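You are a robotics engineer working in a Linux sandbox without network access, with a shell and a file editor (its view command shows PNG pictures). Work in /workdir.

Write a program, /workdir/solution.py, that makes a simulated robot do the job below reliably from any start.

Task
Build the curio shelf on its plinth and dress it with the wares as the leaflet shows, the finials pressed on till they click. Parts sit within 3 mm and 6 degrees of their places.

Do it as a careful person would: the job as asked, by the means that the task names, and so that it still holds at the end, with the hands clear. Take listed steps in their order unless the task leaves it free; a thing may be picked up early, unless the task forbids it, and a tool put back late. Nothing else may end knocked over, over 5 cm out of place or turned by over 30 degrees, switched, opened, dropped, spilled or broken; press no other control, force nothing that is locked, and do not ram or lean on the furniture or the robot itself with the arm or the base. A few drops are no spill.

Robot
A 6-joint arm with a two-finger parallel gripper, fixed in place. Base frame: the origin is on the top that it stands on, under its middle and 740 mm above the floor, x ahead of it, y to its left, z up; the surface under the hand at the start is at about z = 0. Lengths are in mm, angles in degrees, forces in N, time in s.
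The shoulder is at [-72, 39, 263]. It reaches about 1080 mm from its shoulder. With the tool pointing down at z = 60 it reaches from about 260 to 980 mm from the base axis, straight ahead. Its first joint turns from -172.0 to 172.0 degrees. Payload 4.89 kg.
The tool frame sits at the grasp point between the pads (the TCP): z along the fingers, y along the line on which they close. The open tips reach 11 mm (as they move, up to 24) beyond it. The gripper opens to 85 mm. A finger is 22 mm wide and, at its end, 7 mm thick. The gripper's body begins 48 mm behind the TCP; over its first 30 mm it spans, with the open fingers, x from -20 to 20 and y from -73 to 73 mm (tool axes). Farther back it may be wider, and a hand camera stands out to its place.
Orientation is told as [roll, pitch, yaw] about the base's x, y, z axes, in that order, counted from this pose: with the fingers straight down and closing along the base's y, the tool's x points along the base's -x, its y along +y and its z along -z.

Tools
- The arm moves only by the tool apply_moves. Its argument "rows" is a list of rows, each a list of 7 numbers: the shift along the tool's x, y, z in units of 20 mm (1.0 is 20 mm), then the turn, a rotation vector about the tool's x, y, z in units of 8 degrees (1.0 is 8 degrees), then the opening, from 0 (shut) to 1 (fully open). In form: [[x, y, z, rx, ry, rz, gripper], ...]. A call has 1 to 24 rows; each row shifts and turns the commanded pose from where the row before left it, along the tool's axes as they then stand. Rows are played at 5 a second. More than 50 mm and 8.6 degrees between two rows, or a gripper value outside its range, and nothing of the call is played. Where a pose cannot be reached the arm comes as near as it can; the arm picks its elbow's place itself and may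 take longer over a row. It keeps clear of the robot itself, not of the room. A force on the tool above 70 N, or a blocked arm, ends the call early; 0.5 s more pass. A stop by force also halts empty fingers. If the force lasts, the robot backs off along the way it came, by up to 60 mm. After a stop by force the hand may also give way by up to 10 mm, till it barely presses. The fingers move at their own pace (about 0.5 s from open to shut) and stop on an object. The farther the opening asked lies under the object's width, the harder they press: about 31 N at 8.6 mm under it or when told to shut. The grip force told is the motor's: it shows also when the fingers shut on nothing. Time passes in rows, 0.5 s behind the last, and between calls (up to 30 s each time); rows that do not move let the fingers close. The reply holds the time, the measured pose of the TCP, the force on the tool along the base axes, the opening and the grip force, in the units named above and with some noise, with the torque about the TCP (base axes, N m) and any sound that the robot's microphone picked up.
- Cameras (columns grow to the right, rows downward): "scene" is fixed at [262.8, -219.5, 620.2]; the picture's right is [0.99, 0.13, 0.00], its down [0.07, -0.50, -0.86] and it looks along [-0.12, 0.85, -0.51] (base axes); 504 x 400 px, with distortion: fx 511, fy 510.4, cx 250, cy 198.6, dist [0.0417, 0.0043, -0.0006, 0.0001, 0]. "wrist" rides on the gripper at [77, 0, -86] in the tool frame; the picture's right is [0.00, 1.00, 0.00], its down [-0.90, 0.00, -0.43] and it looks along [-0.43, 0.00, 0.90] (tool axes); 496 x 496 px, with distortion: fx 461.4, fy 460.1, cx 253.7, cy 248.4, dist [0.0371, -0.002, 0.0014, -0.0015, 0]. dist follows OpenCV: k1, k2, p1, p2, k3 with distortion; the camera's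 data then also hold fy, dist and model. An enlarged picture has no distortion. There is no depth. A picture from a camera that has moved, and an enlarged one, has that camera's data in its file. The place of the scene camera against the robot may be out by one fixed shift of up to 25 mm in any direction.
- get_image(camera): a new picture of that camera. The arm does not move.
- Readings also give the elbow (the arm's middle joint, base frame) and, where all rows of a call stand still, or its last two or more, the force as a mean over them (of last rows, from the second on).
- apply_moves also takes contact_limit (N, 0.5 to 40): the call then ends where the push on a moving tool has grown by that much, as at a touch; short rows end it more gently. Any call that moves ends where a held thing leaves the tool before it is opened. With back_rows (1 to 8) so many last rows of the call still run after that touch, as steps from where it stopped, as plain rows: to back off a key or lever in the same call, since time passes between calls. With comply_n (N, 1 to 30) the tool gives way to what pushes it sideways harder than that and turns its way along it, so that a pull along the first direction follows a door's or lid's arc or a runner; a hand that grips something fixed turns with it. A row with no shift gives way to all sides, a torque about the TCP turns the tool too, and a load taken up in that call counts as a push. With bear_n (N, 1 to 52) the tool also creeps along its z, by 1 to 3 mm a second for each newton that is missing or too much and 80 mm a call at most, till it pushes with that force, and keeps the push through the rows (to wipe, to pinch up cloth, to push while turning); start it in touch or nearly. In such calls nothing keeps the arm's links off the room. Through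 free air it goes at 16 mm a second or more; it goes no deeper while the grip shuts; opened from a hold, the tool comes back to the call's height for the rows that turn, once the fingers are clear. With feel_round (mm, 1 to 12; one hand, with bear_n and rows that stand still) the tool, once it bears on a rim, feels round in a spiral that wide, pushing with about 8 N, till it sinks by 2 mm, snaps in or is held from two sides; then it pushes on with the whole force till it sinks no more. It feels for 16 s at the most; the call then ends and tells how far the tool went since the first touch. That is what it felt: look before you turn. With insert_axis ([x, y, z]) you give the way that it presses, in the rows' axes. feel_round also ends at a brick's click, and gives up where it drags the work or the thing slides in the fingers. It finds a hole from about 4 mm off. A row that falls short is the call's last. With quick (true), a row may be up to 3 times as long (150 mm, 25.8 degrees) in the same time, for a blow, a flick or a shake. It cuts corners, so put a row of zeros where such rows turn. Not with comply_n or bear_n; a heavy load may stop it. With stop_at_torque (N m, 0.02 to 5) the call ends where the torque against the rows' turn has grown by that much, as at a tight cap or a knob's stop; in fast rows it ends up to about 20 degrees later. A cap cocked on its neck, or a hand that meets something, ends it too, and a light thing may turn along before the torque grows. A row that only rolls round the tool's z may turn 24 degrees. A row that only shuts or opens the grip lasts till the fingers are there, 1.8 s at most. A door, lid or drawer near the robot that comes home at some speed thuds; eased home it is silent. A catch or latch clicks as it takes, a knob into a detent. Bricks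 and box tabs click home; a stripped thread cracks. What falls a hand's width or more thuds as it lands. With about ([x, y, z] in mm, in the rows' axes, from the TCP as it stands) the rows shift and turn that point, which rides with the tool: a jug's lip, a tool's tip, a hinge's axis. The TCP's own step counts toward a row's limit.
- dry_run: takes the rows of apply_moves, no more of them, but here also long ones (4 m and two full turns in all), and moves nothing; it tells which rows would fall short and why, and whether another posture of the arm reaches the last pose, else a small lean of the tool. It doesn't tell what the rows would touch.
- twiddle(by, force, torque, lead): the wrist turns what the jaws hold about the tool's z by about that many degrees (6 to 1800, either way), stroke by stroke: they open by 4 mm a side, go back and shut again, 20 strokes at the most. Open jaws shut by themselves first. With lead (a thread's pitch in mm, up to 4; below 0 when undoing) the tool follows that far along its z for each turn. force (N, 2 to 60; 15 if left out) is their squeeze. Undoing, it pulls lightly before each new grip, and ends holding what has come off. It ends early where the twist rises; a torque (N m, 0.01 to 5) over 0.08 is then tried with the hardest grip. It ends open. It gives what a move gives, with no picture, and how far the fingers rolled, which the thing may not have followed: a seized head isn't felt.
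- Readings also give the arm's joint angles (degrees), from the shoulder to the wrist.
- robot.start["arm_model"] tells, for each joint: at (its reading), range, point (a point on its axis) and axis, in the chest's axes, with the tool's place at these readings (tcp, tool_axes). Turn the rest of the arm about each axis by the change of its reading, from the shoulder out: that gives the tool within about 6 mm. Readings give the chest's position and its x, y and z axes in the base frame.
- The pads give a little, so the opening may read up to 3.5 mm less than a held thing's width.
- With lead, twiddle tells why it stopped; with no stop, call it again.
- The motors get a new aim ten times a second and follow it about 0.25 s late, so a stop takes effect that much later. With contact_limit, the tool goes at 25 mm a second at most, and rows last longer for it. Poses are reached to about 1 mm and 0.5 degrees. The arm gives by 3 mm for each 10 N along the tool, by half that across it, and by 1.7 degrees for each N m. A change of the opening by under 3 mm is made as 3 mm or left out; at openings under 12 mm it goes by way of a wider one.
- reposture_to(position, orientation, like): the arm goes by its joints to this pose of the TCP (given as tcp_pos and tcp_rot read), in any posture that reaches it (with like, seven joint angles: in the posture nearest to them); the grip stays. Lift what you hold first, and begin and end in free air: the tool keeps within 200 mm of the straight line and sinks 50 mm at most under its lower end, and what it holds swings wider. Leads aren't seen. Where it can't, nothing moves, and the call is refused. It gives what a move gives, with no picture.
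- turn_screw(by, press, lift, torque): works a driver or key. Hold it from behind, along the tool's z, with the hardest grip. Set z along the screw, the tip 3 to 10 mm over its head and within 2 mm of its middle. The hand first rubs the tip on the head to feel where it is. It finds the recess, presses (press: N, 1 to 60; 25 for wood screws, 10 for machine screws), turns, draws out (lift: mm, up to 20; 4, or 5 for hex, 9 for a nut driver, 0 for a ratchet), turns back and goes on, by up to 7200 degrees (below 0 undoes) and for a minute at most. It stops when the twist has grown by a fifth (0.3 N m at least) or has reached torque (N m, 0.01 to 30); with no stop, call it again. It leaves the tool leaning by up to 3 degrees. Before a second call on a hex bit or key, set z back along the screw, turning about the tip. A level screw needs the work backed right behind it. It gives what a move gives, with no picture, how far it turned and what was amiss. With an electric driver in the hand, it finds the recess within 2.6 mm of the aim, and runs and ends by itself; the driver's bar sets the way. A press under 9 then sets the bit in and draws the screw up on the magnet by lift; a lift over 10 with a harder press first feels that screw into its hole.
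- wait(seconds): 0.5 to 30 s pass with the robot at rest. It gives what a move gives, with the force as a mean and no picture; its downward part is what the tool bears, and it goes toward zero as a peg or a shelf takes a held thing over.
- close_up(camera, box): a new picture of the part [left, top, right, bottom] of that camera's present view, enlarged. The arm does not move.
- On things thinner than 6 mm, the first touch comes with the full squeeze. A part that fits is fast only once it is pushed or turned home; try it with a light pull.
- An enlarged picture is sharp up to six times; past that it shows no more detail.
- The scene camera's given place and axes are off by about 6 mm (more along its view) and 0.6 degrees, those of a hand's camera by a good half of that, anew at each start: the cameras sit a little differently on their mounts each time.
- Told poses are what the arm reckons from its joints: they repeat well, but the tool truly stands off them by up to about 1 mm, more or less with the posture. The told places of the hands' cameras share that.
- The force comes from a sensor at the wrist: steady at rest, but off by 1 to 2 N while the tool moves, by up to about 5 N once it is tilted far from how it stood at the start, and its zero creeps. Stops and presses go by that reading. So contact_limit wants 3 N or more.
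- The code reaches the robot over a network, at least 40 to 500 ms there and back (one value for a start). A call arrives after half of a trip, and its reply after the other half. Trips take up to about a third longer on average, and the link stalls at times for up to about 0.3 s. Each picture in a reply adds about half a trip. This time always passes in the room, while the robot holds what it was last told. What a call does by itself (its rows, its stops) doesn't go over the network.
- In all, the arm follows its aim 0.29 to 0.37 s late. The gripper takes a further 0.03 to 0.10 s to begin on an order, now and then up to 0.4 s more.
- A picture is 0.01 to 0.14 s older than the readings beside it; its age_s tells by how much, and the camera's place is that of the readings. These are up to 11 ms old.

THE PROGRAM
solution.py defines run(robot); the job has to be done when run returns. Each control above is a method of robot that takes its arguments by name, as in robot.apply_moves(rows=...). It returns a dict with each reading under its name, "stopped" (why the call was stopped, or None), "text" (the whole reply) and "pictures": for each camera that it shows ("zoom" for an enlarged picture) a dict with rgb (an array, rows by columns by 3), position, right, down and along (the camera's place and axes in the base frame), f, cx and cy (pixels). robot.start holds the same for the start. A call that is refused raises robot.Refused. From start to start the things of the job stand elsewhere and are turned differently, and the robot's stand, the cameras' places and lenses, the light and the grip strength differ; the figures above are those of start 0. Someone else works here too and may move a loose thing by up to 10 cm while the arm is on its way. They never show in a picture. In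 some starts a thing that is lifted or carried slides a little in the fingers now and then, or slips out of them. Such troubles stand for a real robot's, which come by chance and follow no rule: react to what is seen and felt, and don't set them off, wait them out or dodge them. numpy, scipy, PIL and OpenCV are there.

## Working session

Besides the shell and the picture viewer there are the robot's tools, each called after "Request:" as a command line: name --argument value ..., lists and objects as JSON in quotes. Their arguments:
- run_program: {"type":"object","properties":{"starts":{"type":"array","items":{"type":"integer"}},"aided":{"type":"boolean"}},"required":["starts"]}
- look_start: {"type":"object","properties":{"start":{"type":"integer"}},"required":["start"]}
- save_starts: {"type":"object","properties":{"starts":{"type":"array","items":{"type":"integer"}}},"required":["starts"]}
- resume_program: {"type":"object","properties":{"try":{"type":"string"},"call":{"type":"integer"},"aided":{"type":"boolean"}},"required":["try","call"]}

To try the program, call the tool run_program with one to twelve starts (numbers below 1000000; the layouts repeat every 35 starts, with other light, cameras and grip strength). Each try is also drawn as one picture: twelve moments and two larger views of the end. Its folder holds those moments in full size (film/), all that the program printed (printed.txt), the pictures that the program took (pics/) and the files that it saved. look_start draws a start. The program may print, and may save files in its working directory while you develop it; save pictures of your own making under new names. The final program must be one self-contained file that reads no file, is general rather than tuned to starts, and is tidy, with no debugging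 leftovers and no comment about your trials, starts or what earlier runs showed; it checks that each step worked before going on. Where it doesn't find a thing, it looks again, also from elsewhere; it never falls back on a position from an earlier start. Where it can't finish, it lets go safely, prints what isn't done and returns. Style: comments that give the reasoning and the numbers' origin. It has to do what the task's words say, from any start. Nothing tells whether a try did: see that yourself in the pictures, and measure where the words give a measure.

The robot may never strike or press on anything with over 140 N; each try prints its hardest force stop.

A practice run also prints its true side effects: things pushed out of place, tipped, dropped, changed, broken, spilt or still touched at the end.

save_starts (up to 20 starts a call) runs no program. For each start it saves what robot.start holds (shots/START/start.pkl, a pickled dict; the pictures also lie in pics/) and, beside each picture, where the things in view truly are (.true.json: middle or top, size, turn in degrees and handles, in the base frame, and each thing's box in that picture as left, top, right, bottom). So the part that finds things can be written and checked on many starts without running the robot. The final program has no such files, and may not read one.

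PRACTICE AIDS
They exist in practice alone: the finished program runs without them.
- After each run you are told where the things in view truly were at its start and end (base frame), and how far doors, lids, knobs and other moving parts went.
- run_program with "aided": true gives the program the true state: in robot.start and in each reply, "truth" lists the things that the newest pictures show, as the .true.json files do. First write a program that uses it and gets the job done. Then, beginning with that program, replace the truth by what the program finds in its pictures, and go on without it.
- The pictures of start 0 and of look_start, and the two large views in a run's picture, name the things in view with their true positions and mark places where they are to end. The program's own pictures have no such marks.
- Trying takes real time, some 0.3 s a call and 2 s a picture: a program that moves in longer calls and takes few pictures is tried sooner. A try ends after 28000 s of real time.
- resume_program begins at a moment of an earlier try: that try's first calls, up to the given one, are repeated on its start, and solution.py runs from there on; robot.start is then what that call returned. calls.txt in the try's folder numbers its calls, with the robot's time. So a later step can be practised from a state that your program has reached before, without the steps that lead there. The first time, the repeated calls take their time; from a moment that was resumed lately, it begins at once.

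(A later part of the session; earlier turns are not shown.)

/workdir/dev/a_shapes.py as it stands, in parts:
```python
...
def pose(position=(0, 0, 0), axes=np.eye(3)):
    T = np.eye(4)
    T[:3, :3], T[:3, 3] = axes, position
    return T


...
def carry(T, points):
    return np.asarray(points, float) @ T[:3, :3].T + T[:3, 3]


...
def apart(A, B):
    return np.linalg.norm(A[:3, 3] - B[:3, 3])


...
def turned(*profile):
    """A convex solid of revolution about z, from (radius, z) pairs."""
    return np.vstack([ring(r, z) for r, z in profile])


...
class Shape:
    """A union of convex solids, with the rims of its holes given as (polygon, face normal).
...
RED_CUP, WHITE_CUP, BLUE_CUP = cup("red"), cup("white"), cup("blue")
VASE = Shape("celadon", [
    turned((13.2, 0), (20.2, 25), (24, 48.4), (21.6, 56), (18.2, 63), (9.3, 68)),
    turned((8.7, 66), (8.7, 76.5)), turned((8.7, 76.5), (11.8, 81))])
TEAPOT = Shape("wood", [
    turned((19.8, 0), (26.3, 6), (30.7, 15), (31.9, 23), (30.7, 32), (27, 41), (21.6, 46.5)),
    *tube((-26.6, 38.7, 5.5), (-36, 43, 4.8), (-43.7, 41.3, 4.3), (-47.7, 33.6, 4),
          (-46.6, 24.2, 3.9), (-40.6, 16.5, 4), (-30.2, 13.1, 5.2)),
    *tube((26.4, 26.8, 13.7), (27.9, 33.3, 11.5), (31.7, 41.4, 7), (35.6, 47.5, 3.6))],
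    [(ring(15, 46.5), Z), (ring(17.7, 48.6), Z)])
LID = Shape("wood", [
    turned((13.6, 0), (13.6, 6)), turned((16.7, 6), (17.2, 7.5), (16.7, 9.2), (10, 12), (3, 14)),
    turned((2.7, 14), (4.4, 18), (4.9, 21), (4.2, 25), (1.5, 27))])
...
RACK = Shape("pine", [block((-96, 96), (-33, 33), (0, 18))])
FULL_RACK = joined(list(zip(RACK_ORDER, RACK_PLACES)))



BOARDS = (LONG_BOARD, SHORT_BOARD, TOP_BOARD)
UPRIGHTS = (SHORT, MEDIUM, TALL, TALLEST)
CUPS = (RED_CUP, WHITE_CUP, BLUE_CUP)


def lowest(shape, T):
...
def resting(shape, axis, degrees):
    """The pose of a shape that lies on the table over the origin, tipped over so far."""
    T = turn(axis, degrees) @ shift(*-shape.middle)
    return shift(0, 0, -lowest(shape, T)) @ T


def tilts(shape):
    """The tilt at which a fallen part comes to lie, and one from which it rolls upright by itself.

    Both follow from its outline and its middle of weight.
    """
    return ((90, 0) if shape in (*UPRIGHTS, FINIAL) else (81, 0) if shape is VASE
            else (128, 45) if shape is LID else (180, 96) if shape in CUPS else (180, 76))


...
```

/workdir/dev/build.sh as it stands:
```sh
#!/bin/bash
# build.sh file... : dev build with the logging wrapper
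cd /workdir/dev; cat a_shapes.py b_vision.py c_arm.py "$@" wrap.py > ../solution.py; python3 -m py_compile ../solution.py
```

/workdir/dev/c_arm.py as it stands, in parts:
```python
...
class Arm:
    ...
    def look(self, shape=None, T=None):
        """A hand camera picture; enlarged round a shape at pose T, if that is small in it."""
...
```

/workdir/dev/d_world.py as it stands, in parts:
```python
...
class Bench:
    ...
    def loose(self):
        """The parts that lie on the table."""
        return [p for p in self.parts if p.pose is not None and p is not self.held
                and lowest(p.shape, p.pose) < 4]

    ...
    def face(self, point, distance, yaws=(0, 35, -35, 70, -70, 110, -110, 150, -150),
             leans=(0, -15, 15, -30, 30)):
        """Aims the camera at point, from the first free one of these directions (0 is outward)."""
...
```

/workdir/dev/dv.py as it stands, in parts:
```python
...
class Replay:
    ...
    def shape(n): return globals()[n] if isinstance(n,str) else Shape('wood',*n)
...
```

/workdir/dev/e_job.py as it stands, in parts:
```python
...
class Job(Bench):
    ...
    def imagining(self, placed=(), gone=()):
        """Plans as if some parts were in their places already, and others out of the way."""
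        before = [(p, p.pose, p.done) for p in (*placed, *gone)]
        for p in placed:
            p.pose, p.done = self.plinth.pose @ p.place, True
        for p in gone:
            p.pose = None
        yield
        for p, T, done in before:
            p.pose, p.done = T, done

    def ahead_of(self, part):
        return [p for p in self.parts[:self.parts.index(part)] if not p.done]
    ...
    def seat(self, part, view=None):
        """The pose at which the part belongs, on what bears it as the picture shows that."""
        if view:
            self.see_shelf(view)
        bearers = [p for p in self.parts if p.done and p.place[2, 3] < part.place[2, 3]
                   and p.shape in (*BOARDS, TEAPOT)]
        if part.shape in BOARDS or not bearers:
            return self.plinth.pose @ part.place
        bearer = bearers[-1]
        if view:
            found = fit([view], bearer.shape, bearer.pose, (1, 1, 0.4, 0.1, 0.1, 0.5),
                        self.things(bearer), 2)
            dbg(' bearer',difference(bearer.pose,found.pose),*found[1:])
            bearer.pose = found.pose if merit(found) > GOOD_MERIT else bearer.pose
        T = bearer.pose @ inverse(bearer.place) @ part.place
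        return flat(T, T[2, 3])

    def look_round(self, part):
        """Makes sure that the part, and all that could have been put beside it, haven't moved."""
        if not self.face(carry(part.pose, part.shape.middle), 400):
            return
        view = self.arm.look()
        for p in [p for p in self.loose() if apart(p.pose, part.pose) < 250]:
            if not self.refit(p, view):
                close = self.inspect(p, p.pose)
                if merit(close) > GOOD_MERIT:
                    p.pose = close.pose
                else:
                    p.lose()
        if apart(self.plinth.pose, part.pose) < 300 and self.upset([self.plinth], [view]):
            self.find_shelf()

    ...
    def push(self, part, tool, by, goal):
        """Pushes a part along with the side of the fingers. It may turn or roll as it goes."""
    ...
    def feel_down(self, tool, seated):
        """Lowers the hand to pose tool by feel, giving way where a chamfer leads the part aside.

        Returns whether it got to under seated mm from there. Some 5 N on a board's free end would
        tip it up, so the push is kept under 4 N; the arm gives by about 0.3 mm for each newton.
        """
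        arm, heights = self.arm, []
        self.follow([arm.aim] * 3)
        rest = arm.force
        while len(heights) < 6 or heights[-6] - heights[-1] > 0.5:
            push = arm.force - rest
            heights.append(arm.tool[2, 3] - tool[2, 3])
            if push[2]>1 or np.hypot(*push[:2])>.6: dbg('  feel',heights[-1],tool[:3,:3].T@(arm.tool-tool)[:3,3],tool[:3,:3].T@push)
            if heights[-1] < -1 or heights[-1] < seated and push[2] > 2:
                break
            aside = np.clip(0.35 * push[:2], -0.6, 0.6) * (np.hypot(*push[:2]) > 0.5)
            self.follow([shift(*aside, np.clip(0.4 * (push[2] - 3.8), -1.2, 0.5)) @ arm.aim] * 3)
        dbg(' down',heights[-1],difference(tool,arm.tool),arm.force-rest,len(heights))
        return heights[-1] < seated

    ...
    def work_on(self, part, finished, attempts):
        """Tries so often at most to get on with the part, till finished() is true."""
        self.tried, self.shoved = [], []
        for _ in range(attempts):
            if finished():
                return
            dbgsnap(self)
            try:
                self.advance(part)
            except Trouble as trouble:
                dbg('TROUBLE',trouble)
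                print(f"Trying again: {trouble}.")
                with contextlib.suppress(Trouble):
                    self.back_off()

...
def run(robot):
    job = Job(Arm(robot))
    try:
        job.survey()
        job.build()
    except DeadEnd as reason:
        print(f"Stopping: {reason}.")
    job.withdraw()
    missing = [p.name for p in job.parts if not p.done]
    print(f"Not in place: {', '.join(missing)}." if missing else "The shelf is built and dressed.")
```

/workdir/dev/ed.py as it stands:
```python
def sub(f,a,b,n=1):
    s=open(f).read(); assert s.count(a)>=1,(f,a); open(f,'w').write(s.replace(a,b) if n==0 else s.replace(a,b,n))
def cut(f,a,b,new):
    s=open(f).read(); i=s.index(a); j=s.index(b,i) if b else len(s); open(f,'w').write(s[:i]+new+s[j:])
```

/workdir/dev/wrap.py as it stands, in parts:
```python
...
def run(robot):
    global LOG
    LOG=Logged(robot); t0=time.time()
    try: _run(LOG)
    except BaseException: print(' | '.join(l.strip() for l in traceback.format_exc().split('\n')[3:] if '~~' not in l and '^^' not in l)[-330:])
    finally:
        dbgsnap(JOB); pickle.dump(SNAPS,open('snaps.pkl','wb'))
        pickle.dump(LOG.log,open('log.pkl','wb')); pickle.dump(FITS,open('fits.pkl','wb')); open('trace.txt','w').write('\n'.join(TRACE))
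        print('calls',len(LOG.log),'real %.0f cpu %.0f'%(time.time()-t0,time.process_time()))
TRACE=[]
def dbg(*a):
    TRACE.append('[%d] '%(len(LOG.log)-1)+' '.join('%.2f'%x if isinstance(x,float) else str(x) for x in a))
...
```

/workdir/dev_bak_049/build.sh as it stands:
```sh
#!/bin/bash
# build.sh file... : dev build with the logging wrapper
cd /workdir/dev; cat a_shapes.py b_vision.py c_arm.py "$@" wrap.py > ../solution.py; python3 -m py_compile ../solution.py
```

```bash
cd /workdir/dev; cp -r /workdir/dev /workdir/dev_bak_054 2>/dev/null; cat t60.py; echo ------; cat t61.py; echo ------; cat ok2.py; echo ------; cat t62.py; echo -----; cat dv.py; cat tr.sh; cat xdrop.py
```

```text
"""true offset of each ware just after placing against what the program saw"""
import pickle,glob,sys,re,numpy as np,collections
np.set_printoptions(precision=2,suppress=True,linewidth=200)
TN={'red cup':('show cup',-60,33.5),'white cup':('show cup',-44,103.5),'blue cup':('show cup',88,153.5),'vase':('bud vase',62,59.5),'teapot':('show teapot',-27,214),'lid':('show teapot lid',-20,243.5)}
vec=lambda s:[np.array(m.split(),float) for m in re.findall(r'\[([-\d. e]+)\]',s)]
R=collections.defaultdict(list)
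for d in sorted(sum((glob.glob(f'/workdir/runs/{a}*') for a in sys.argv[1:]),[])):
    L=pickle.load(open(d+'/log.pkl','rb')); T=[(i,t) for i,(n,k,r) in enumerate(L) for t in r.get('truth') or []]
    if not T: continue
    S=pickle.load(open(d+'/snaps.pkl','rb'))[-1]; M=S['parts'][-3]['pose']; ex=M[:2,0]/np.linalg.norm(M[:2,0]); B=np.array([ex,(-ex[1],ex[0])])
    P=[t for i,t in T if t['name']=='shelf plinth'][-1]; name=None
    for l in open(d+'/trace.txt'):
        m=re.match(r'\[(\d+)\] == (.*) put_',l)
        if m: name=m.group(2); continue
        if name not in TN: continue
        if ' down ' in l:
            call=int(vec(l)[0][0]); dn=vec(l)[1]; r=L[call][2]
            from scipy.spatial.transform import Rotation
            Rm=Rotation.from_euler('xyz',r['tcp_rot'],degrees=True).as_matrix()@np.diag([-1.,1,-1]); drift=B@(Rm@dn[:3])[:2]
        if ' placed ' in l:
            call=int(vec(l)[0][0]); tn,x,z=TN[name]
            e=[np.r_[B@(np.array(t['centre'][:2])-P['centre'][:2])-(x,0),t['centre'][2]-z] for i,t in T if t['name']==tn and call<=i<=call+3]
            e=[v for v in e if np.abs(v).max()<8]
            if e: R[name].append(np.r_[e[0][:2],drift])
for k,v in R.items():
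    v=np.array(v); e,dr=v[:,:2],v[:,2:]
    print('%-10s'%k,len(v),'true mean',e.mean(0),'sd',e.std(0),'| drift mean',dr.mean(0),'sd',dr.std(0),'| rest mean',(e-dr).mean(0),'sd',(e-dr).std(0))
------
"""true offset of each ware just after placing against what the program saw"""
import pickle,glob,sys,re,numpy as np,collections
np.set_printoptions(precision=2,suppress=True,linewidth=200)
TN={'red cup':('show cup',-60,33.5),'white cup':('show cup',-44,103.5),'blue cup':('show cup',88,153.5),'vase':('bud vase',62,59.5),'teapot':('show teapot',-27,214),'lid':('show teapot lid',-20,243.5)}
vec=lambda s:[np.array(m.split(),float) for m in re.findall(r'\[([-\d. e]+)\]',s)]
R=collections.defaultdict(list)
for d in sorted(sum((glob.glob(f'/workdir/runs/{a}*') for a in sys.argv[1:]),[])):
    L=pickle.load(open(d+'/log.pkl','rb')); T=[(i,t) for i,(n,k,r) in enumerate(L) for t in r.get('truth') or []]
    if not T: continue
    S=pickle.load(open(d+'/snaps.pkl','rb'))[-1]; M=S['parts'][-3]['pose']; ex=M[:2,0]/np.linalg.norm(M[:2,0]); B=np.array([ex,(-ex[1],ex[0])])
    P=[t for i,t in T if t['name']=='shelf plinth'][-1]; name=None
    for l in open(d+'/trace.txt'):
        m=re.match(r'\[(\d+)\] == (.*) put_',l)
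        if m: name=m.group(2); continue
        if name not in TN: continue
        if ' down ' in l:
            call=int(vec(l)[0][0]); dn=vec(l)[1]; r=L[call][2]
            from scipy.spatial.transform import Rotation
            Rm=Rotation.from_euler('xyz',r['tcp_rot'],degrees=True).as_matrix()@np.diag([-1.,1,-1]); drift=B@(Rm@dn[:3])[:2]; tx=B@Rm[:2,0]; tx/=np.linalg.norm(tx); TF=np.array([tx,(-tx[1],tx[0])]); lean=np.degrees(np.arccos(-Rm[2,2]))
        if ' placed ' in l:
            call=int(vec(l)[0][0]); tn,x,z=TN[name]
            e=[np.r_[B@(np.array(t['centre'][:2])-P['centre'][:2])-(x,0),t['centre'][2]-z] for i,t in T if t['name']==tn and call<=i<=call+3]
            e=[v for v in e if np.abs(v).max()<8]
            if e: R[name].append(np.r_[e[0][:2],drift,TF@(e[0][:2]-drift),tx,vec(l)[1][:2],lean])

for k,v in R.items():
    v=np.array(v); e,dr,t,tx,pl=v[:,:2],v[:,2:4],v[:,4:6],v[:,6:8],v[:,8:10]
    A=np.vstack([np.column_stack([np.ones(len(v)),0*v[:,0],tx[:,0],-tx[:,1]]),np.column_stack([0*v[:,0],np.ones(len(v)),tx[:,1],tx[:,0]])]); b=(e-dr).T.ravel(); c=np.linalg.lstsq(A,b,rcond=None)[0]
    print('%-10s'%k,'tool mean',t.mean(0),'sd',t.std(0),'tx mean',tx.mean(0),'| plinth,tool bias',c,'res %.2f'%(b-A@c).std(),'| placed mean',pl.mean(0),'sd',pl.std(0),'true-placed',(e-pl).mean(0),(e-pl).std(0),'lean %.0f'%v[:,10].mean())
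------
"""ok2.py RUNPREFIX... : signed final errors; plinth yaw from the program"""
import pickle,glob,sys,numpy as np,collections
np.set_printoptions(precision=1,suppress=True,linewidth=200)
PL={'medium upright':[(-120,52),(0,52)],'tallest upright':[(120,77)],'short upright':[(24,112),(52,162)],'tall upright':[(-92,137)],'long shelf board':[(-48,87)],'short shelf board':[(73,137)],'top shelf board':[(-20,191)],'show cup':[(-60,33.5),(-44,103.5),(88,153.5)],'bud vase':[(62,59.5)],'show teapot':[(-27,214)],'show teapot lid':[(-20,243.5)],'brass finial':[(-110,203.5),(70,203.5)]}
E=collections.defaultdict(list)
for d in sorted(sum((glob.glob(f'/workdir/runs/{a}*') for a in sys.argv[1:]),[])):
    L=pickle.load(open(d+'/log.pkl','rb')); T=[(i,t) for i,(n,k,r) in enumerate(L) for t in r.get('truth') or []]
    if not T: continue
    S=pickle.load(open(d+'/snaps.pkl','rb'))[-1]; M=S['parts'][-3]['pose']; ex=M[:2,0]/np.linalg.norm(M[:2,0])
    P=[t for i,t in T if t['name']=='shelf plinth'][-1]
    for name,pl in PL.items():
        for x,z in pl:
            c=[np.array(t['centre'],float) for i,t in T if t['name']==name]
            e=[np.array([(p[:2]-P['centre'][:2])@ex-x,(p[:2]-P['centre'][:2])@(-ex[1],ex[0]),p[2]-z]) for p in c]
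            e=[v for v in e if np.abs(v).max()<8]
            if e: E[name,x].append(e[-1])
for k,v in E.items():
    v=np.array(v); r=np.hypot(*v[:,:2].T); print('%-28s'%str(k),len(v),'mean',v.mean(0),'sd',v.std(0),'top',np.sort(r)[-4:])
------
from dv import *
ims=[]
for run in sys.argv[2:]:
    R=Replay(run); F=[f for f in R.F if f['shape']==sys.argv[1] and len(f['calls'])==1]
    calls=sorted({f['call'] for f in F}); tr=open(R.d+'/trace.txt').read()
    import re
    name={'VASE':'vase','LID':'lid','TEAPOT':'teapot'}[sys.argv[1]]
    seg=tr[tr.rindex('== '+name):]; c1=int(re.search(r'\[(\d+)\]  placed',seg).group(1)); c0=[int(c) for c in re.findall(r'\[(\d+)\]  miss',seg) if int(c)<c1][-1]; c2=int(re.search(r'\[(\d+)\]  refit',seg).group(1))
    row=[]
    for c in (c2,c0,c1):
        f=[f for f in R.fits(c) if f['name']==sys.argv[1]][0]
        row.append(cv2.resize(draw(f['views'][0],f['shape'],f['T'],f['others'],k=4,gain=1.2,crop=8),(520,520),interpolation=cv2.INTER_AREA))
    ims.append(np.hstack(row))
cv2.imwrite('../v/a.png',np.vstack(ims))
-----
"""offline helpers"""
import pickle,time,sys,os
HERE=os.path.dirname(os.path.abspath(__file__))
for f in ('a_shapes.py','b_vision.py','c_arm.py','d_world.py','e_job.py'):
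    if os.path.exists(f'{HERE}/{f}'): exec(compile(open(f'{HERE}/{f}').read(),f,'exec'))
from mont import mont
np.set_printoptions(precision=2,suppress=True,linewidth=200)
def told(r): return pose(r['tcp_pos'],Rotation.from_euler('xyz',r['tcp_rot'],degrees=True).as_matrix()@np.diag([-1.,1,-1]))
def oldviews(path,optics):
    return [View(p,r['finger_gap'],optics) for n,p,r,t in pickle.load(open(path,'rb')) if p is not None and n not in('grip','arm')]
def overlay(view,items,k=2,crop=None):
    im=cv2.resize(view.rgb[...,::-1].copy(),None,fx=k,fy=k,interpolation=cv2.INTER_CUBIC)
    allp=[]
    for j,(shape,T) in enumerate(items):
        idx,o=visible_edges(view,shape,T,[it for i,it in enumerate(items) if i!=j])
        if not len(idx): continue
        px=(view.project(carry(T,shape.point[idx]))[0]+.5)*k-.5
        if j==0: allp=px
        for p,oo in zip(px,o): cv2.circle(im,(int(p[0]*8),int(p[1]*8)),8,(0,255,0) if oo else (255,255,0),-1,cv2.LINE_AA,3)
    c,_=cv2.findContours(cv2.resize(view.fingers,None,fx=k,fy=k),0,1); cv2.drawContours(im,c,-1,(255,0,255),1)
    if crop and len(allp):
        m=(allp.min(0)+allp.max(0))/2; h=(allp.max(0)-allp.min(0)).max()/2+crop
        x0,y0=np.maximum(m-h,0).astype(int); im=im[y0:int(m[1]+h),x0:int(m[0]+h)]
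    return im
def load(run):
    """log entries with rgb put back"""
    import glob
    d=glob.glob(f'/workdir/runs/{run}')[-1]; L=pickle.load(open(d+'/log.pkl','rb'))
    fs=sorted(glob.glob(d+'/pics/*.png'),key=lambda f:(int(os.path.basename(f).split('_')[0]),f))
    ps=[p for n,kw,r in L for k,p in sorted(r['pictures'].items())]
    if len(fs)!=len(ps): print('pictures',len(fs),len(ps))
    for f,p in zip(fs,ps): p['rgb']=cv2.imread(f)[...,::-1].copy()
    return L
def views_of(L,optics):
    V={}; gap=85
    for i,(n,kw,r) in enumerate(L):
        gap=r.get('finger_gap',gap)
        if i:
            for p in r['pictures'].values():
                if 'rgb' in p: V[i]=View(p,gap,optics)
    return V
def truths(L):
    tr={}
    for n,kw,r in L:
        for th in r.get('truth') or []: tr[(th['name'],tuple(th['centre']))]=th
    return list(tr.values())
def dbg(*a): print(*['%.2f'%x if isinstance(x,float) else x for x in a])

def dbgfit(*a): pass
def rundir(run):
    import glob
    return glob.glob(f'/workdir/runs/{run}*')[-1]
class Replay:
    def __init__(s,run):
        s.d=rundir(run); s.L=load(os.path.basename(s.d)); s.F=pickle.load(open(s.d+'/fits.pkl','rb')); s.op=Optics(); s.op.calibrated=True; s.V={}
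        s.op.mount_error=s.F[-1]['mount']; s.op.table=s.F[-1]['table']
    def view(s,i):
        if i not in s.V:
            gap=next(r['finger_gap'] for n,kw,r in s.L[i::-1] if 'finger_gap' in r)
            s.V[i]=View(next(iter(s.L[i][2]['pictures'].values())),gap,s.op)
        return s.V[i]
    @staticmethod
    def shape(n): return globals()[n] if isinstance(n,str) else Shape('wood',*n)
    def fits(s,lo,hi=None):
        return [dict(f,name=f['shape'] if isinstance(f['shape'],str) else 'frame',shape=s.shape(f['shape']),others=[(s.shape(n),U) for n,U in f['others']],views=[s.view(i) for i in f['calls']]) for f in s.F if lo<=f['call']<=(hi or lo)]
def draw(view,shape,T,others,k=3,gain=1.0,crop=30):
    im=cv2.resize(view.rgb[...,::-1].copy(),None,fx=k,fy=k,interpolation=cv2.INTER_CUBIC); im=np.clip(im*gain,0,255).astype(np.uint8)
    s=EdgeSearch(view,shape,T,others,1.0)
    if len(s.points):
        ok=((np.abs(s.misses(T))<np.maximum(0.6*s.scale,1.3)[:,None])&(s.strength>0)).any(1); px=(s.pixels+.5)*k-.5
        for p,o in zip(px,ok): cv2.circle(im,(int(p[0]*8),int(p[1]*8)),10,(0,255,0) if o else (255,0,255),-1,cv2.LINE_AA,3)
        m=(px.min(0)+px.max(0))/2; h=(px.max(0)-px.min(0)).max()/2+crop*k
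        x0,y0=np.maximum(m-h,0).astype(int); im=im[y0:int(m[1]+h),x0:int(m[0]+h)]
    return im

_w=open(HERE+'/wrap.py').read(); exec(_w[_w.index('def restore'):_w.index('SNAPS=[]')])
def dbgsnap(job): pass
class FakeArm:
    def __init__(s): s.robot=s; s.start={'pictures':{'scene':dict(position=[0,0,900.],along=[1,0,-1.])}}; s.optics=Optics()
    def reaches(s,poses): return True
def job_at(run,i=-1):
    S=pickle.load(open(rundir(run)+'/snaps.pkl','rb'))[i]; j=Job(FakeArm()); restore(j,S); return j
#!/bin/bash
# tr.sh run [n]
tail -n ${2:-30} $(ls -d /workdir/runs/$1* | tail -1)/trace.txt | cut -c1-220

# ---- practice only: let parts fall on purpose
_follow=Bench.follow; _take=Job.take; DROPPED=set(); P_DROP=0.4
def _t(s,part,grip):
    if not hasattr(s,'rng'): s.rng=np.random.default_rng(int(abs(s.arm.robot.start['tcp_pos'][0]*10))+SEED)
    s.drop=int(s.rng.integers(5,42)) if part.name not in DROPPED and s.rng.random()<P_DROP and ONLY in part.name else None
    _take(s,part,grip)
def _f(s,path,**o):
    if s.held and getattr(s,'drop',None) is not None:
        if s.drop>=len(path): s.drop-=len(path)
        else:
            arm=s.arm; path=path[:s.drop+2]; s.drop=None; DROPPED.add(s.held.name)
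            if len(path)>20: arm.play(path[:-10]); path=path[-10:]
            rows=arm.rows(path)
            for r in rows[-2:]: r[6]=min(1,(arm.gap+10)/85)
            arm.note(arm.robot.apply_moves(rows=rows)); arm.aim=path[-1]; arm.opening=rows[-1][6]*85
            dbg('DROP (test)',s.held.name,(arm.tool@s.grip)[:3,3])
            part,s.held,s.shaken=s.held,None,True; part.pose=arm.tool@s.grip; part.lose()
            raise Trouble('test drop '+part.name)
    return _follow(s,path,**o)
Bench.follow=_f; Job.take=_t
SEED=1; ONLY=""
```

```bash
cd /workdir/dev; cat b_vision.py | sed -n 1,330p
```

```text
# ------------------------------------------------------------------------------------------------
# Pictures
# ------------------------------------------------------------------------------------------------

# The hand camera in the tool frame; its axes are the picture's right, its down and its view.
MOUNT = pose((76.8, 0, -86.1), np.array([[0, 1, 0], [-0.9028, 0, -0.43], [-0.43, 0, 0.9028]]).T)
PICTURE, FOCAL = 496, 461       # its size and focal length in pixels


def ramp(value, zero, one):
    return np.clip((value - zero) / (one - zero), 0, 1)


def finger_reach(gap):
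    """How far the tips stand beyond the TCP: they swing on 57 mm links, from 24 to 11 mm."""
    return 24 - 57.15 + np.sqrt(57.15 ** 2 - (gap / 2 - 6) ** 2)


def finger_solids(gap):
    """Pad, its backing and the links of either finger, in the tool frame."""
    tip, y = finger_reach(gap), gap / 2
    one = [block((-11, 11), (y, y + 7.5), (tip - 38, tip)),
           block((-8, 8), (y + 7, y + 14), (tip - 42, tip - 6)),
           np.vstack([block((-20, 20), (y - 1, y + 30), (tip - 38, tip - 55)),
                      block((-20, 20), (5, 70), (-80,))])]
    return one + [solid * (1, -1, 1) for solid in one]


class View:
    """A hand camera picture without distortion, with the colours of the kit marked in it."""

    def __init__(self, picture, gap, optics):
        self.optics = optics
        f = picture["f"]
        self.K = np.array([[f, 0, picture["cx"]], [0, picture.get("fy", f), picture["cy"]],
                           [0, 0, 1]])
        u, _, vt = np.linalg.svd(np.array([picture[k] for k in ("right", "down", "along")]).T)
        self.told = pose(picture["position"], u @ vt)
        self.tool = self.told @ inverse(MOUNT)
        rgb = np.asarray(picture["rgb"], np.float32)
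        self.size = rgb.shape[1::-1]
        self.usable = np.ones(rgb.shape[:2], np.float32)
        if "dist" in picture:
            maps = cv2.initUndistortRectifyMap(self.K, np.asarray(picture["dist"], float), None,
                                               self.K, self.size, cv2.CV_32FC1)
            rgb = cv2.remap(rgb, *maps, cv2.INTER_CUBIC, borderMode=cv2.BORDER_REPLICATE)
            self.usable = cv2.remap(self.usable, *maps, cv2.INTER_NEAREST)
        self.rgb = np.clip(rgb, 0, 255).astype(np.uint8)
        self.fingers = self.silhouette([carry(self.tool, s) for s in finger_solids(gap)])
        # Until the mount is calibrated the fingers may show up to 5 mm off.
        margin = int(f / 110 * (1.5 if optics.calibrated else 5))
        self.usable *= 1 - cv2.dilate(self.fingers, np.ones((2 * margin + 1,) * 2, np.uint8))
        self._cache = {}

    @property
    def camera(self):
        return self.told @ self.optics.mount_error

    def project(self, points, camera=None):
        """Pixels and depths of points in the base frame."""
        local = carry(inverse(self.camera if camera is None else camera), points)
        depth = np.maximum(local[:, 2], 1.0)
        return (local[:, :2] / depth[:, None]) * np.diag(self.K)[:2] + self.K[:2, 2], depth

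    def silhouette(self, solids):
        mask = np.zeros(self.size[::-1], np.uint8)
        for solid in solids:
            pixels, depth = self.project(solid)
            if (depth > 5).sum() > 2:
                outline = cv2.convexHull(np.round(pixels[depth > 5] * 8).astype(np.int32))
                cv2.fillConvexPoly(mask, outline, 1, shift=3)
        return mask

    def apart_from(self, things):
        """1 for the pixels that show none of these (shape, pose) pairs, else 0."""
        covered = self.silhouette([carry(T, s) for shape, T in things for s in shape.solids])
        return 1 - cv2.dilate(covered, np.ones((5, 5), np.uint8))

    @staticmethod
    def sample(image, pixels):
        p = np.asarray(pixels, np.float32).reshape(len(pixels), -1, 2)
        values = cv2.remap(image, p[..., 0], p[..., 1], cv2.INTER_LINEAR)
        return values.reshape(pixels.shape[:-1] + image.shape[2:])

    def level(self, image, z, corner, cell, cells):
        """The image as it lies on the level plane at z, on a grid of cells from a corner."""
        plane = np.array([[cell, 0, corner[0]], [0, cell, corner[1]], [0, 0, z], [0, 0, 1]])
        H = self.K @ (inverse(self.camera) @ plane)[:3]
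        ahead = np.add.outer(H[2, 1] * np.arange(cells), H[2, 0] * np.arange(cells)) + H[2, 2] > 0
        flags = cv2.INTER_LINEAR | cv2.WARP_INVERSE_MAP
        return cv2.warpPerspective(image, H, (cells, cells), flags=flags) * ahead

    def chroma(self):
        """log(R/G), log(G/B) and log G. The 8 counts added keep grain in the dark from showing."""
        logs = np.log(cv2.GaussianBlur(self.rgb.astype(np.float32), (0, 0), 0.9) + 8)
        return logs[..., 0] - logs[..., 1], logs[..., 1] - logs[..., 2], logs[..., 1]

    def shading(self):
        """The picture on a square-root scale, where edges in light and in shade count alike."""
        return cv2.GaussianBlur(np.sqrt(self.rgb.astype(np.float32) + 4), (0, 0), 0.7)

    def mask(self, colour):
        """How well each pixel matches a colour, from 0 to 1."""
        if not self._cache:
            red, yellow, light = self.chroma()
            # The table takes out the colour cast: it stands (0.14, 0.27) off grey, at hue 62.
            red, yellow = red - self.optics.table[0] + 0.14, yellow - self.optics.table[1] + 0.27
            hue, strength = np.degrees(np.arctan2(yellow, red)), np.hypot(red, yellow)
            redder = red - 0.14 - 0.35 * (yellow - 0.27)
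            table = (ramp(np.abs(redder), 0.10, 0.05) * ramp(yellow, 0.08, 0.15)
                     * ramp(yellow, 0.62, 0.5))
            sure = table > 0.9
            bright = light - (np.median(light[sure]) if sure.sum() > 3000 else np.log(160))
            masks = dict(
                table=table * ramp(bright, -1.2, -0.9),
                wood=ramp(redder, 0.05, 0.12) * ramp(hue, 2, 9) * ramp(hue, 60, 52),
                red=ramp(np.abs(hue), 18, 11) * ramp(strength, 0.1, 0.25),
                blue=ramp(np.abs(hue + 115), 50, 35) * ramp(strength, 0.08, 0.16),
                celadon=ramp(np.abs((hue - 150 + 180) % 360 - 180), 55, 40)
                * ramp(strength, 0.07, 0.14),
                white=ramp(strength, 0.15, 0.09) * ramp(bright, -0.9, -0.6),
                grey=ramp(strength, 0.2, 0.12) * ramp(bright, -1.7, -1.35),
                brass=ramp(np.abs(hue - 76), 18, 12) * ramp(strength, 0.48, 0.62))
            # Printed paper is white with marks all over it; walls are white too, but plain.
            marks = ramp(cv2.blur(light, (9, 9)) - light, 0.05, 0.12) * self.usable
            masks["print"] = (ramp(cv2.GaussianBlur(marks, (0, 0), 14), 0.03, 0.07) * (1 - table)
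                              * ramp(cv2.GaussianBlur(masks["white"], (0, 0), 14), 0.25, 0.4))
            self._cache = {k: (m * 255).astype(np.uint8) for k, m in masks.items()}
        return self._cache[colour].astype(np.float32) / 255 * self.usable

    def body(self, shape):
        """The pixels that may show a shape.

        White glaze is dark grey in the shade, and red glaze is brown where it mirrors the table.
        """
        own = self.mask("grey" if shape.colour == "white" else shape.colour)
        return np.maximum(own, 0.6 * self.mask("wood")) if shape.colour == "red" else own


class Optics:
    """What is learnt about the hand camera in a run: its mount's error and the table's colour."""

    def __init__(self):
        self.mount_error = np.eye(4)
        self.calibrated = False
        self.table = (0.14, 0.29)

    def learn_table(self, views, spot):
        """The table's is the commonest colour within 250 mm of a spot in the middle of the work."""
        patch = spot + block(*[np.arange(-250, 251, 6)] * 2, (0,))
        samples = []
        for view in views:
            pixels = view.project(patch)[0]
            colours = view.sample(np.dstack(view.chroma()[:2]), pixels)
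            samples.append(colours[view.sample(view.usable, pixels) > 0.99])
        samples = np.vstack(samples)
        self.table = np.median(samples, axis=0)
        for _ in range(5):
            nearest = np.argsort(np.linalg.norm(samples - self.table, axis=1))[:len(samples) // 2]
            self.table = np.median(samples[nearest], axis=0)


# ------------------------------------------------------------------------------------------------
# Fitting shapes to pictures
# ------------------------------------------------------------------------------------------------

# support: the share of the visible edges that the pictures show where the model has them;
# fill: the share of the body that has its colour; seen: the length of visible edge, in mm.
Fit = namedtuple("Fit", "pose support fill seen")

EDGE_CONTRAST = 0.22    # least step of the shading per pixel; grain and wood figure stay under it


def visible_edges(view, shape, T, others):
    """Indices of the shape's edge points that show in the view, and which are on its outline."""
    index, outline = shape.edges_towards(carry(inverse(T), view.camera[:3, 3]))
    index = index[view.sample(view.usable, view.project(carry(T, shape.point[index]))[0]) > 0.99]
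    for other, U in others:
        if len(index):
            eye = carry(inverse(U), view.camera[:3, 3])
            points = carry(inverse(U) @ T, shape.point[index])
            # Started 1.5 mm towards the eye, a ray doesn't count what the part merely touches.
            index = index[~other.hides(points + 1.5 * unit(eye - points), eye, 0.2)]
    return index, outline[index]


class EdgeSearch:
    """The steps of shading found across each of a shape's visible edges in one view."""

    def __init__(self, view, shape, T, others, reach):
        self.view = view
        index, outline = visible_edges(view, shape, T, others)
        self.points = shape.point[index]
        if not len(index):
            return
        self.pixels, depth = view.project(carry(T, self.points))
        step = view.project(carry(T, self.points + shape.step[index]))[0] - self.pixels
        inward = view.project(carry(T, self.points + shape.inward[index]))[0] - self.pixels
        self.scale = view.K[0, 0] / depth                                   # pixels per mm
        self.length = np.linalg.norm(step, axis=1) / self.scale
        along = unit(step)
        self.normals = along[:, ::-1] * (1, -1)
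        self.normals *= np.where((self.normals * inward).sum(1) > 0, -1, 1)[:, None]

        half = int(np.clip(reach * np.median(self.scale), 3, 60)) + 3
        self.offsets = np.arange(-half, half + 1.0)
        lines = self.pixels[:, None] + self.offsets[:, None] * self.normals[:, None]
        shading = view.shading()
        profile = sum(view.sample(shading, lines + k * along[:, None]) for k in (-1.5, 0, 1.5)) / 3
        change = np.linalg.norm(np.gradient(profile, axis=1), axis=2)
        # The part's side of an edge can't be table, nor can the other side of a crease. Glaze
        # mirrors the table at a grazing angle, so the test is made 2 mm in.
        table, inset = view.mask("table"), np.maximum(2 * self.scale, 2)[:, None] * self.normals
        change_ok = 1 - view.sample(table, lines - inset[:, None])
        crease = ~outline & (shape.kind[index] == CREASE)
        change_ok[crease] *= 1 - view.sample(table, lines + inset[:, None] / 2)[crease]
        before, after = np.roll(change, 1, axis=1), np.roll(change, -1, axis=1)
        peak = (change >= before) & (change > after) & (change > EDGE_CONTRAST) & (change_ok > 0.3)
        peak &= view.sample(view.usable, lines) > 0.99
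        peak[:, :2] = peak[:, -2:] = False
        self.strength = peak * np.sqrt(np.minimum(change, 2.0)) * change_ok
        self.places = self.offsets + 0.5 * (before - after) / np.minimum(
            before - 2 * change + after, -1e-6) * peak

    def misses(self, T, camera=None):
        """How many pixels each step lies from the model's edge at pose T."""
        moved = self.view.project(carry(T, self.points), camera)[0] - self.pixels
        return self.places - (moved * self.normals).sum(1)[:, None]

    def best(self, T, spread):
        """For each edge point the likeliest step within about spread mm: its place and weight."""
        width = np.maximum(spread * self.scale, 0.8)[:, None]
        likely = self.strength / (1 + (self.misses(T) / width) ** 2) ** 2
        rows, pick = np.arange(len(likely)), likely.argmax(1)
        weight = likely[rows, pick] * self.length / np.maximum(width[:, 0], 1) ** 2
        return self.places[rows, pick], weight

    def residuals(self, T, places, camera=None):
        moved = self.view.project(carry(T, self.points), camera)[0] - self.pixels
        return (moved * self.normals).sum(1) - places

    def supported(self, T):
        """The length of edge with a step within 0.6 mm (1.3 pixels at least) of it."""
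        close = np.abs(self.misses(T)) < np.maximum(0.6 * self.scale, 1.3)[:, None]
        return self.length[(close & (self.strength > 0)).any(1)].sum()


def linearised(function, count):
    """The value and the derivatives, at zero, of a function of count numbers."""
    now = function(np.zeros(count))
    return now, np.column_stack([(function(0.01 * e) - now) / 0.01 for e in np.eye(count)])


def newton_step(residuals, count):
    now, jacobian = linearised(residuals, count)
    return -np.linalg.lstsq(jacobian, now, rcond=None)[0]


def coarse_fit(searches, start, whiten, reach):
    """The pose that lays the most edge on steps of shading, from a grid round start.

    A plain descent would settle on whatever edges lie nearest, such as those of a slot behind.
    """
    rates = [linearised(lambda change: s.residuals(nudged(start, change), 0), 6)[1]
             for s in searches]
    in_mm = np.vstack([r / s.scale[:, None] for r, s in zip(rates, searches)])
    # The grid runs along the three changes that the freedom allows and the pictures show most.
    shown, ways = eigh(in_mm.T @ in_mm / len(in_mm), whiten.T @ whiten)
    shown, ways = np.sqrt(np.maximum(shown[3:], 1e-9)), ways[:, 3:]
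    spacing = max(0.5, reach / 13, 0.7 / max(np.median(s.scale) for s in searches))
    counts = (np.minimum(2.5 * shown, 0.8 * reach) / spacing).astype(int)
    grid = np.array(list(itertools.product(*(range(-n, n + 1) for n in counts)))) * spacing / shown
    score = -1.5 * (grid ** 2).sum(1)
    for s, rate in zip(searches, rates):
        every = slice(None, None, len(rate) // 150 + 1)
        width = np.maximum(1.2 * spacing * s.scale[every], 1.2)[:, None, None]
        near = np.exp(-0.5 * ((s.places[every, None] - s.offsets[:, None]) / width) ** 2)
        evidence = (near * np.minimum(s.strength[every, None], 0.8)).max(2)
        evidence *= s.length[every, None] * every.step
        columns = (grid @ (rate[every] @ ways).T - s.offsets[0]).round().astype(int)
        score += evidence[np.arange(len(evidence)), columns.clip(0, len(s.offsets) - 1)].sum(1)
    return nudged(start, ways @ grid[score.argmax()]), spacing


def search_edges(views, shape, T, others, reach):
    searches = [EdgeSearch(view, shape, T, others, reach) for view in views]
    return [s for s in searches if len(s.points)]


def colour_fill(views, shape, T, others=()):
    """The share of the shape's body, as far as it is in sight, that has its colour."""
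    right = total = 0.0
    points = carry(T, shape.core)
    for view in views:
        pixels = view.project(points)[0]
        seen = view.sample(view.usable, pixels)
        for other, U in others:
            eye = carry(inverse(U), view.camera[:3, 3])
            seen *= ~other.hides(carry(inverse(U), points), eye, 0)
        right += view.sample(view.body(shape), pixels) @ seen
        total += seen.sum()
    return (right + 1) / (total + 1)


def fit(views, shape, start, freedom, others=(), reach=4.0):
    """Fits the shape's edges to the views, from a pose that is up to reach mm off.

    freedom tells how far the pose may stray from start along and about its own axes, as six
    standard deviations or as a 6 x 6 matrix that whitens the change. others are (shape, pose)
    pairs that may hide it.
    """
    whiten = np.diag(1 / np.asarray(freedom, float)) if np.ndim(freedom) == 1 else freedom
    searches = search_edges(views, shape, start, others, 1.2 * reach)
    if not searches:
        return Fit(start, 0.0, 0.0, 0.0)
    T, spacing = coarse_fit(searches, start, whiten, reach)
    for spreads in ([2 * spacing, 1.3 * spacing], [0.5, 0.3, 0.2]):
        searches = search_edges(views, shape, T, others, 1.5 * spreads[0] + 0.5)
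        if not searches:
            return Fit(start, 0.0, 0.0, 0.0)
        for spread in np.repeat(spreads, 2):
            picks = [s.best(T, spread) for s in searches]

            def residuals(change):
                U = nudged(T, change)
                # Neighbouring points err together, so 10 mm of edge count as one measurement.
                edges = [s.residuals(U, places) * np.sqrt(weight / 10)
                         for s, (places, weight) in zip(searches, picks)]
                return np.concatenate(edges + [whiten @ difference(start, U)])
            T = nudged(T, newton_step(residuals, 6))
```

```bash
cd /workdir/dev; cat > p55.py <<'EOF'
from ed import *
f='e_job.py'
sub(f,'''        if not self.face(carry(part.pose, part.shape.middle), 400):
            return
        view = self.arm.look()
        for p in [p for p in self.loose() if apart(p.pose, part.pose) < 250]:
''','''        middle = pose(carry(part.pose, part.shape.middle))
        if not self.face(middle[:3, 3], 400):
            return
        view = self.arm.look()
        for p in [p for p in self.loose() if apart(p.pose, middle) < 250]:
''')
sub(f,"if apart(self.plinth.pose, part.pose) < 300 and","if apart(self.plinth.pose, middle) < 300 and")
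sub(f,'''        yield
        for p, T, done in before:
            p.pose, p.done = T, done
''','''        try:
            yield
        finally:
            for p, T, done in before:
                p.pose, p.done = T, done
''')
sub(f,'''            except Trouble as trouble:
                dbg('TROUBLE',trouble)
''','''            except DeadEnd:
                raise
            except Exception as trouble:    # a fit that breaks down may well work on new pictures
                dbg('TROUBLE',trouble,'' if isinstance(trouble,Trouble) else 'CRASH '+traceback.format_exc())
''')
sub(f,'''    except DeadEnd as reason:
        print(f"Stopping: {reason}.")
''','''    except Exception as reason:     # whatever stops the work, the hand has to end empty and clear
        dbg('STOP','' if isinstance(reason,DeadEnd) else 'CRASH '+traceback.format_exc())
        print(f"Stopping: {reason}.")
''')
sub(f,'''            aside = np.clip(0.35 * push[:2], -0.6, 0.6) * (np.hypot(*push[:2]) > 0.5)
''','''            if self.held.shape in WARES and push[2] < 1.5:
                # Nothing guides a ware on its way, and the force's noise would lead it astray.
                aside = 0.5 * (tool - arm.tool)[:2, 3]
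            else:
                aside = np.clip(0.35 * push[:2], -0.6, 0.6) * (np.hypot(*push[:2]) > 0.5)
''')
sub(f,'''        T = bearer.pose @ inverse(bearer.place) @ part.place
''','''        T = bearer.pose @ inverse(bearer.place) @ part.place
        if part.shape in WARES:     # the joints' play adds up; a ware's own can make up for some
            T[:2, 3] += np.clip(0.5 * (self.plinth.pose @ part.place - T)[:2, 3], -0.6, 0.6)
''')
f='a_shapes.py'
sub(f,'''CUPS = (RED_CUP, WHITE_CUP, BLUE_CUP)
''','''CUPS = (RED_CUP, WHITE_CUP, BLUE_CUP)
WARES = (*CUPS, VASE, TEAPOT, LID)
''')
sub(f,'''RACK_PLACES)))



BOARDS''','''RACK_PLACES)))

BOARDS''')
cut(f,'VASE = Shape','TEAPOT = Shape','''VASE = Shape("celadon", [
    turned((13.9, 0), (22, 30.2), (24.1, 48.3), (19.3, 61.2), (8.7, 68.4)),
    turned((8.7, 66), (8.9, 76.4)), turned((8.9, 76.4), (11.8, 80), (11.5, 81))])
''')
EOF
python3 p55.py; grep -n "traceback" wrap.py dv.py | head; sed -i 's/^import pickle,time,sys,os$/import pickle,time,sys,os,traceback/' dv.py
cat > t63.py <<'EOF'
from dv import *
# lying tilt of the vase: the hull facet under its middle of weight
s=VASE
for tilt in np.arange(70,92,1.):
    T=resting(s,Y,tilt); c=carry(T,(0,0,40))
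    print(tilt, round(c[2],2), end='; ')
EOF
OMP_NUM_THREADS=1 python3 t63.py; grep -h "FOUND vase" ../runs/*/trace.txt | cut -c1-120
```

```text
wrap.py:4:import pickle, time, traceback
wrap.py:20:    except BaseException: print(' | '.join(l.strip() for l in traceback.format_exc().split('\n')[3:] if '~~' not in l and '^^' not in l)[-330:])
70.0 26.74; 71.0 26.17; 72.0 25.58; 73.0 24.99; 74.0 24.39; 75.0 23.79; 76.0 23.72; 77.0 23.64; 78.0 23.56; 79.0 23.47; 80.0 23.37; 81.0 23.26; 82.0 23.15; 83.0 23.03; 84.0 23.1; 85.0 23.28; 86.0 23.46; 87.0 23.63; 88.0 23.8; 89.0 23.95; 90.0 24.1; 91.0 24.24; [289] FOUND vase [ 590.13 -195.76   58.89] [-0.05 -0.05  1.  ] 0.63
[308] FOUND vase [476.59 -77.19  40.5 ] [-0.  0.  1.] 0.71
[310] FOUND vase [284.51 640.81  58.96] [-0. -0.  1.] 0.84
[411] FOUND vase [ -21.12 -525.29   22.81] [-0.21  0.96  0.19] 0.89
[34] FOUND vase [ -30.43 -495.46   20.69] [-0.34  0.92  0.2 ] 0.85
[90] FOUND vase [   4.89 -603.69   58.69] [-0.   -0.01  1.  ] 0.88
[262] FOUND vase [ 303.94 -248.03   39.43] [-0.   -0.01  1.  ] 0.79
```

```bash
cd /workdir/dev; python3 - <<'EOF'
from ed import *
sub('a_shapes.py','(81, 0) if shape is VASE','(79, 0) if shape is VASE')
EOF
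./build.sh d_world.py e_job.py
```

```text
(no output)
```

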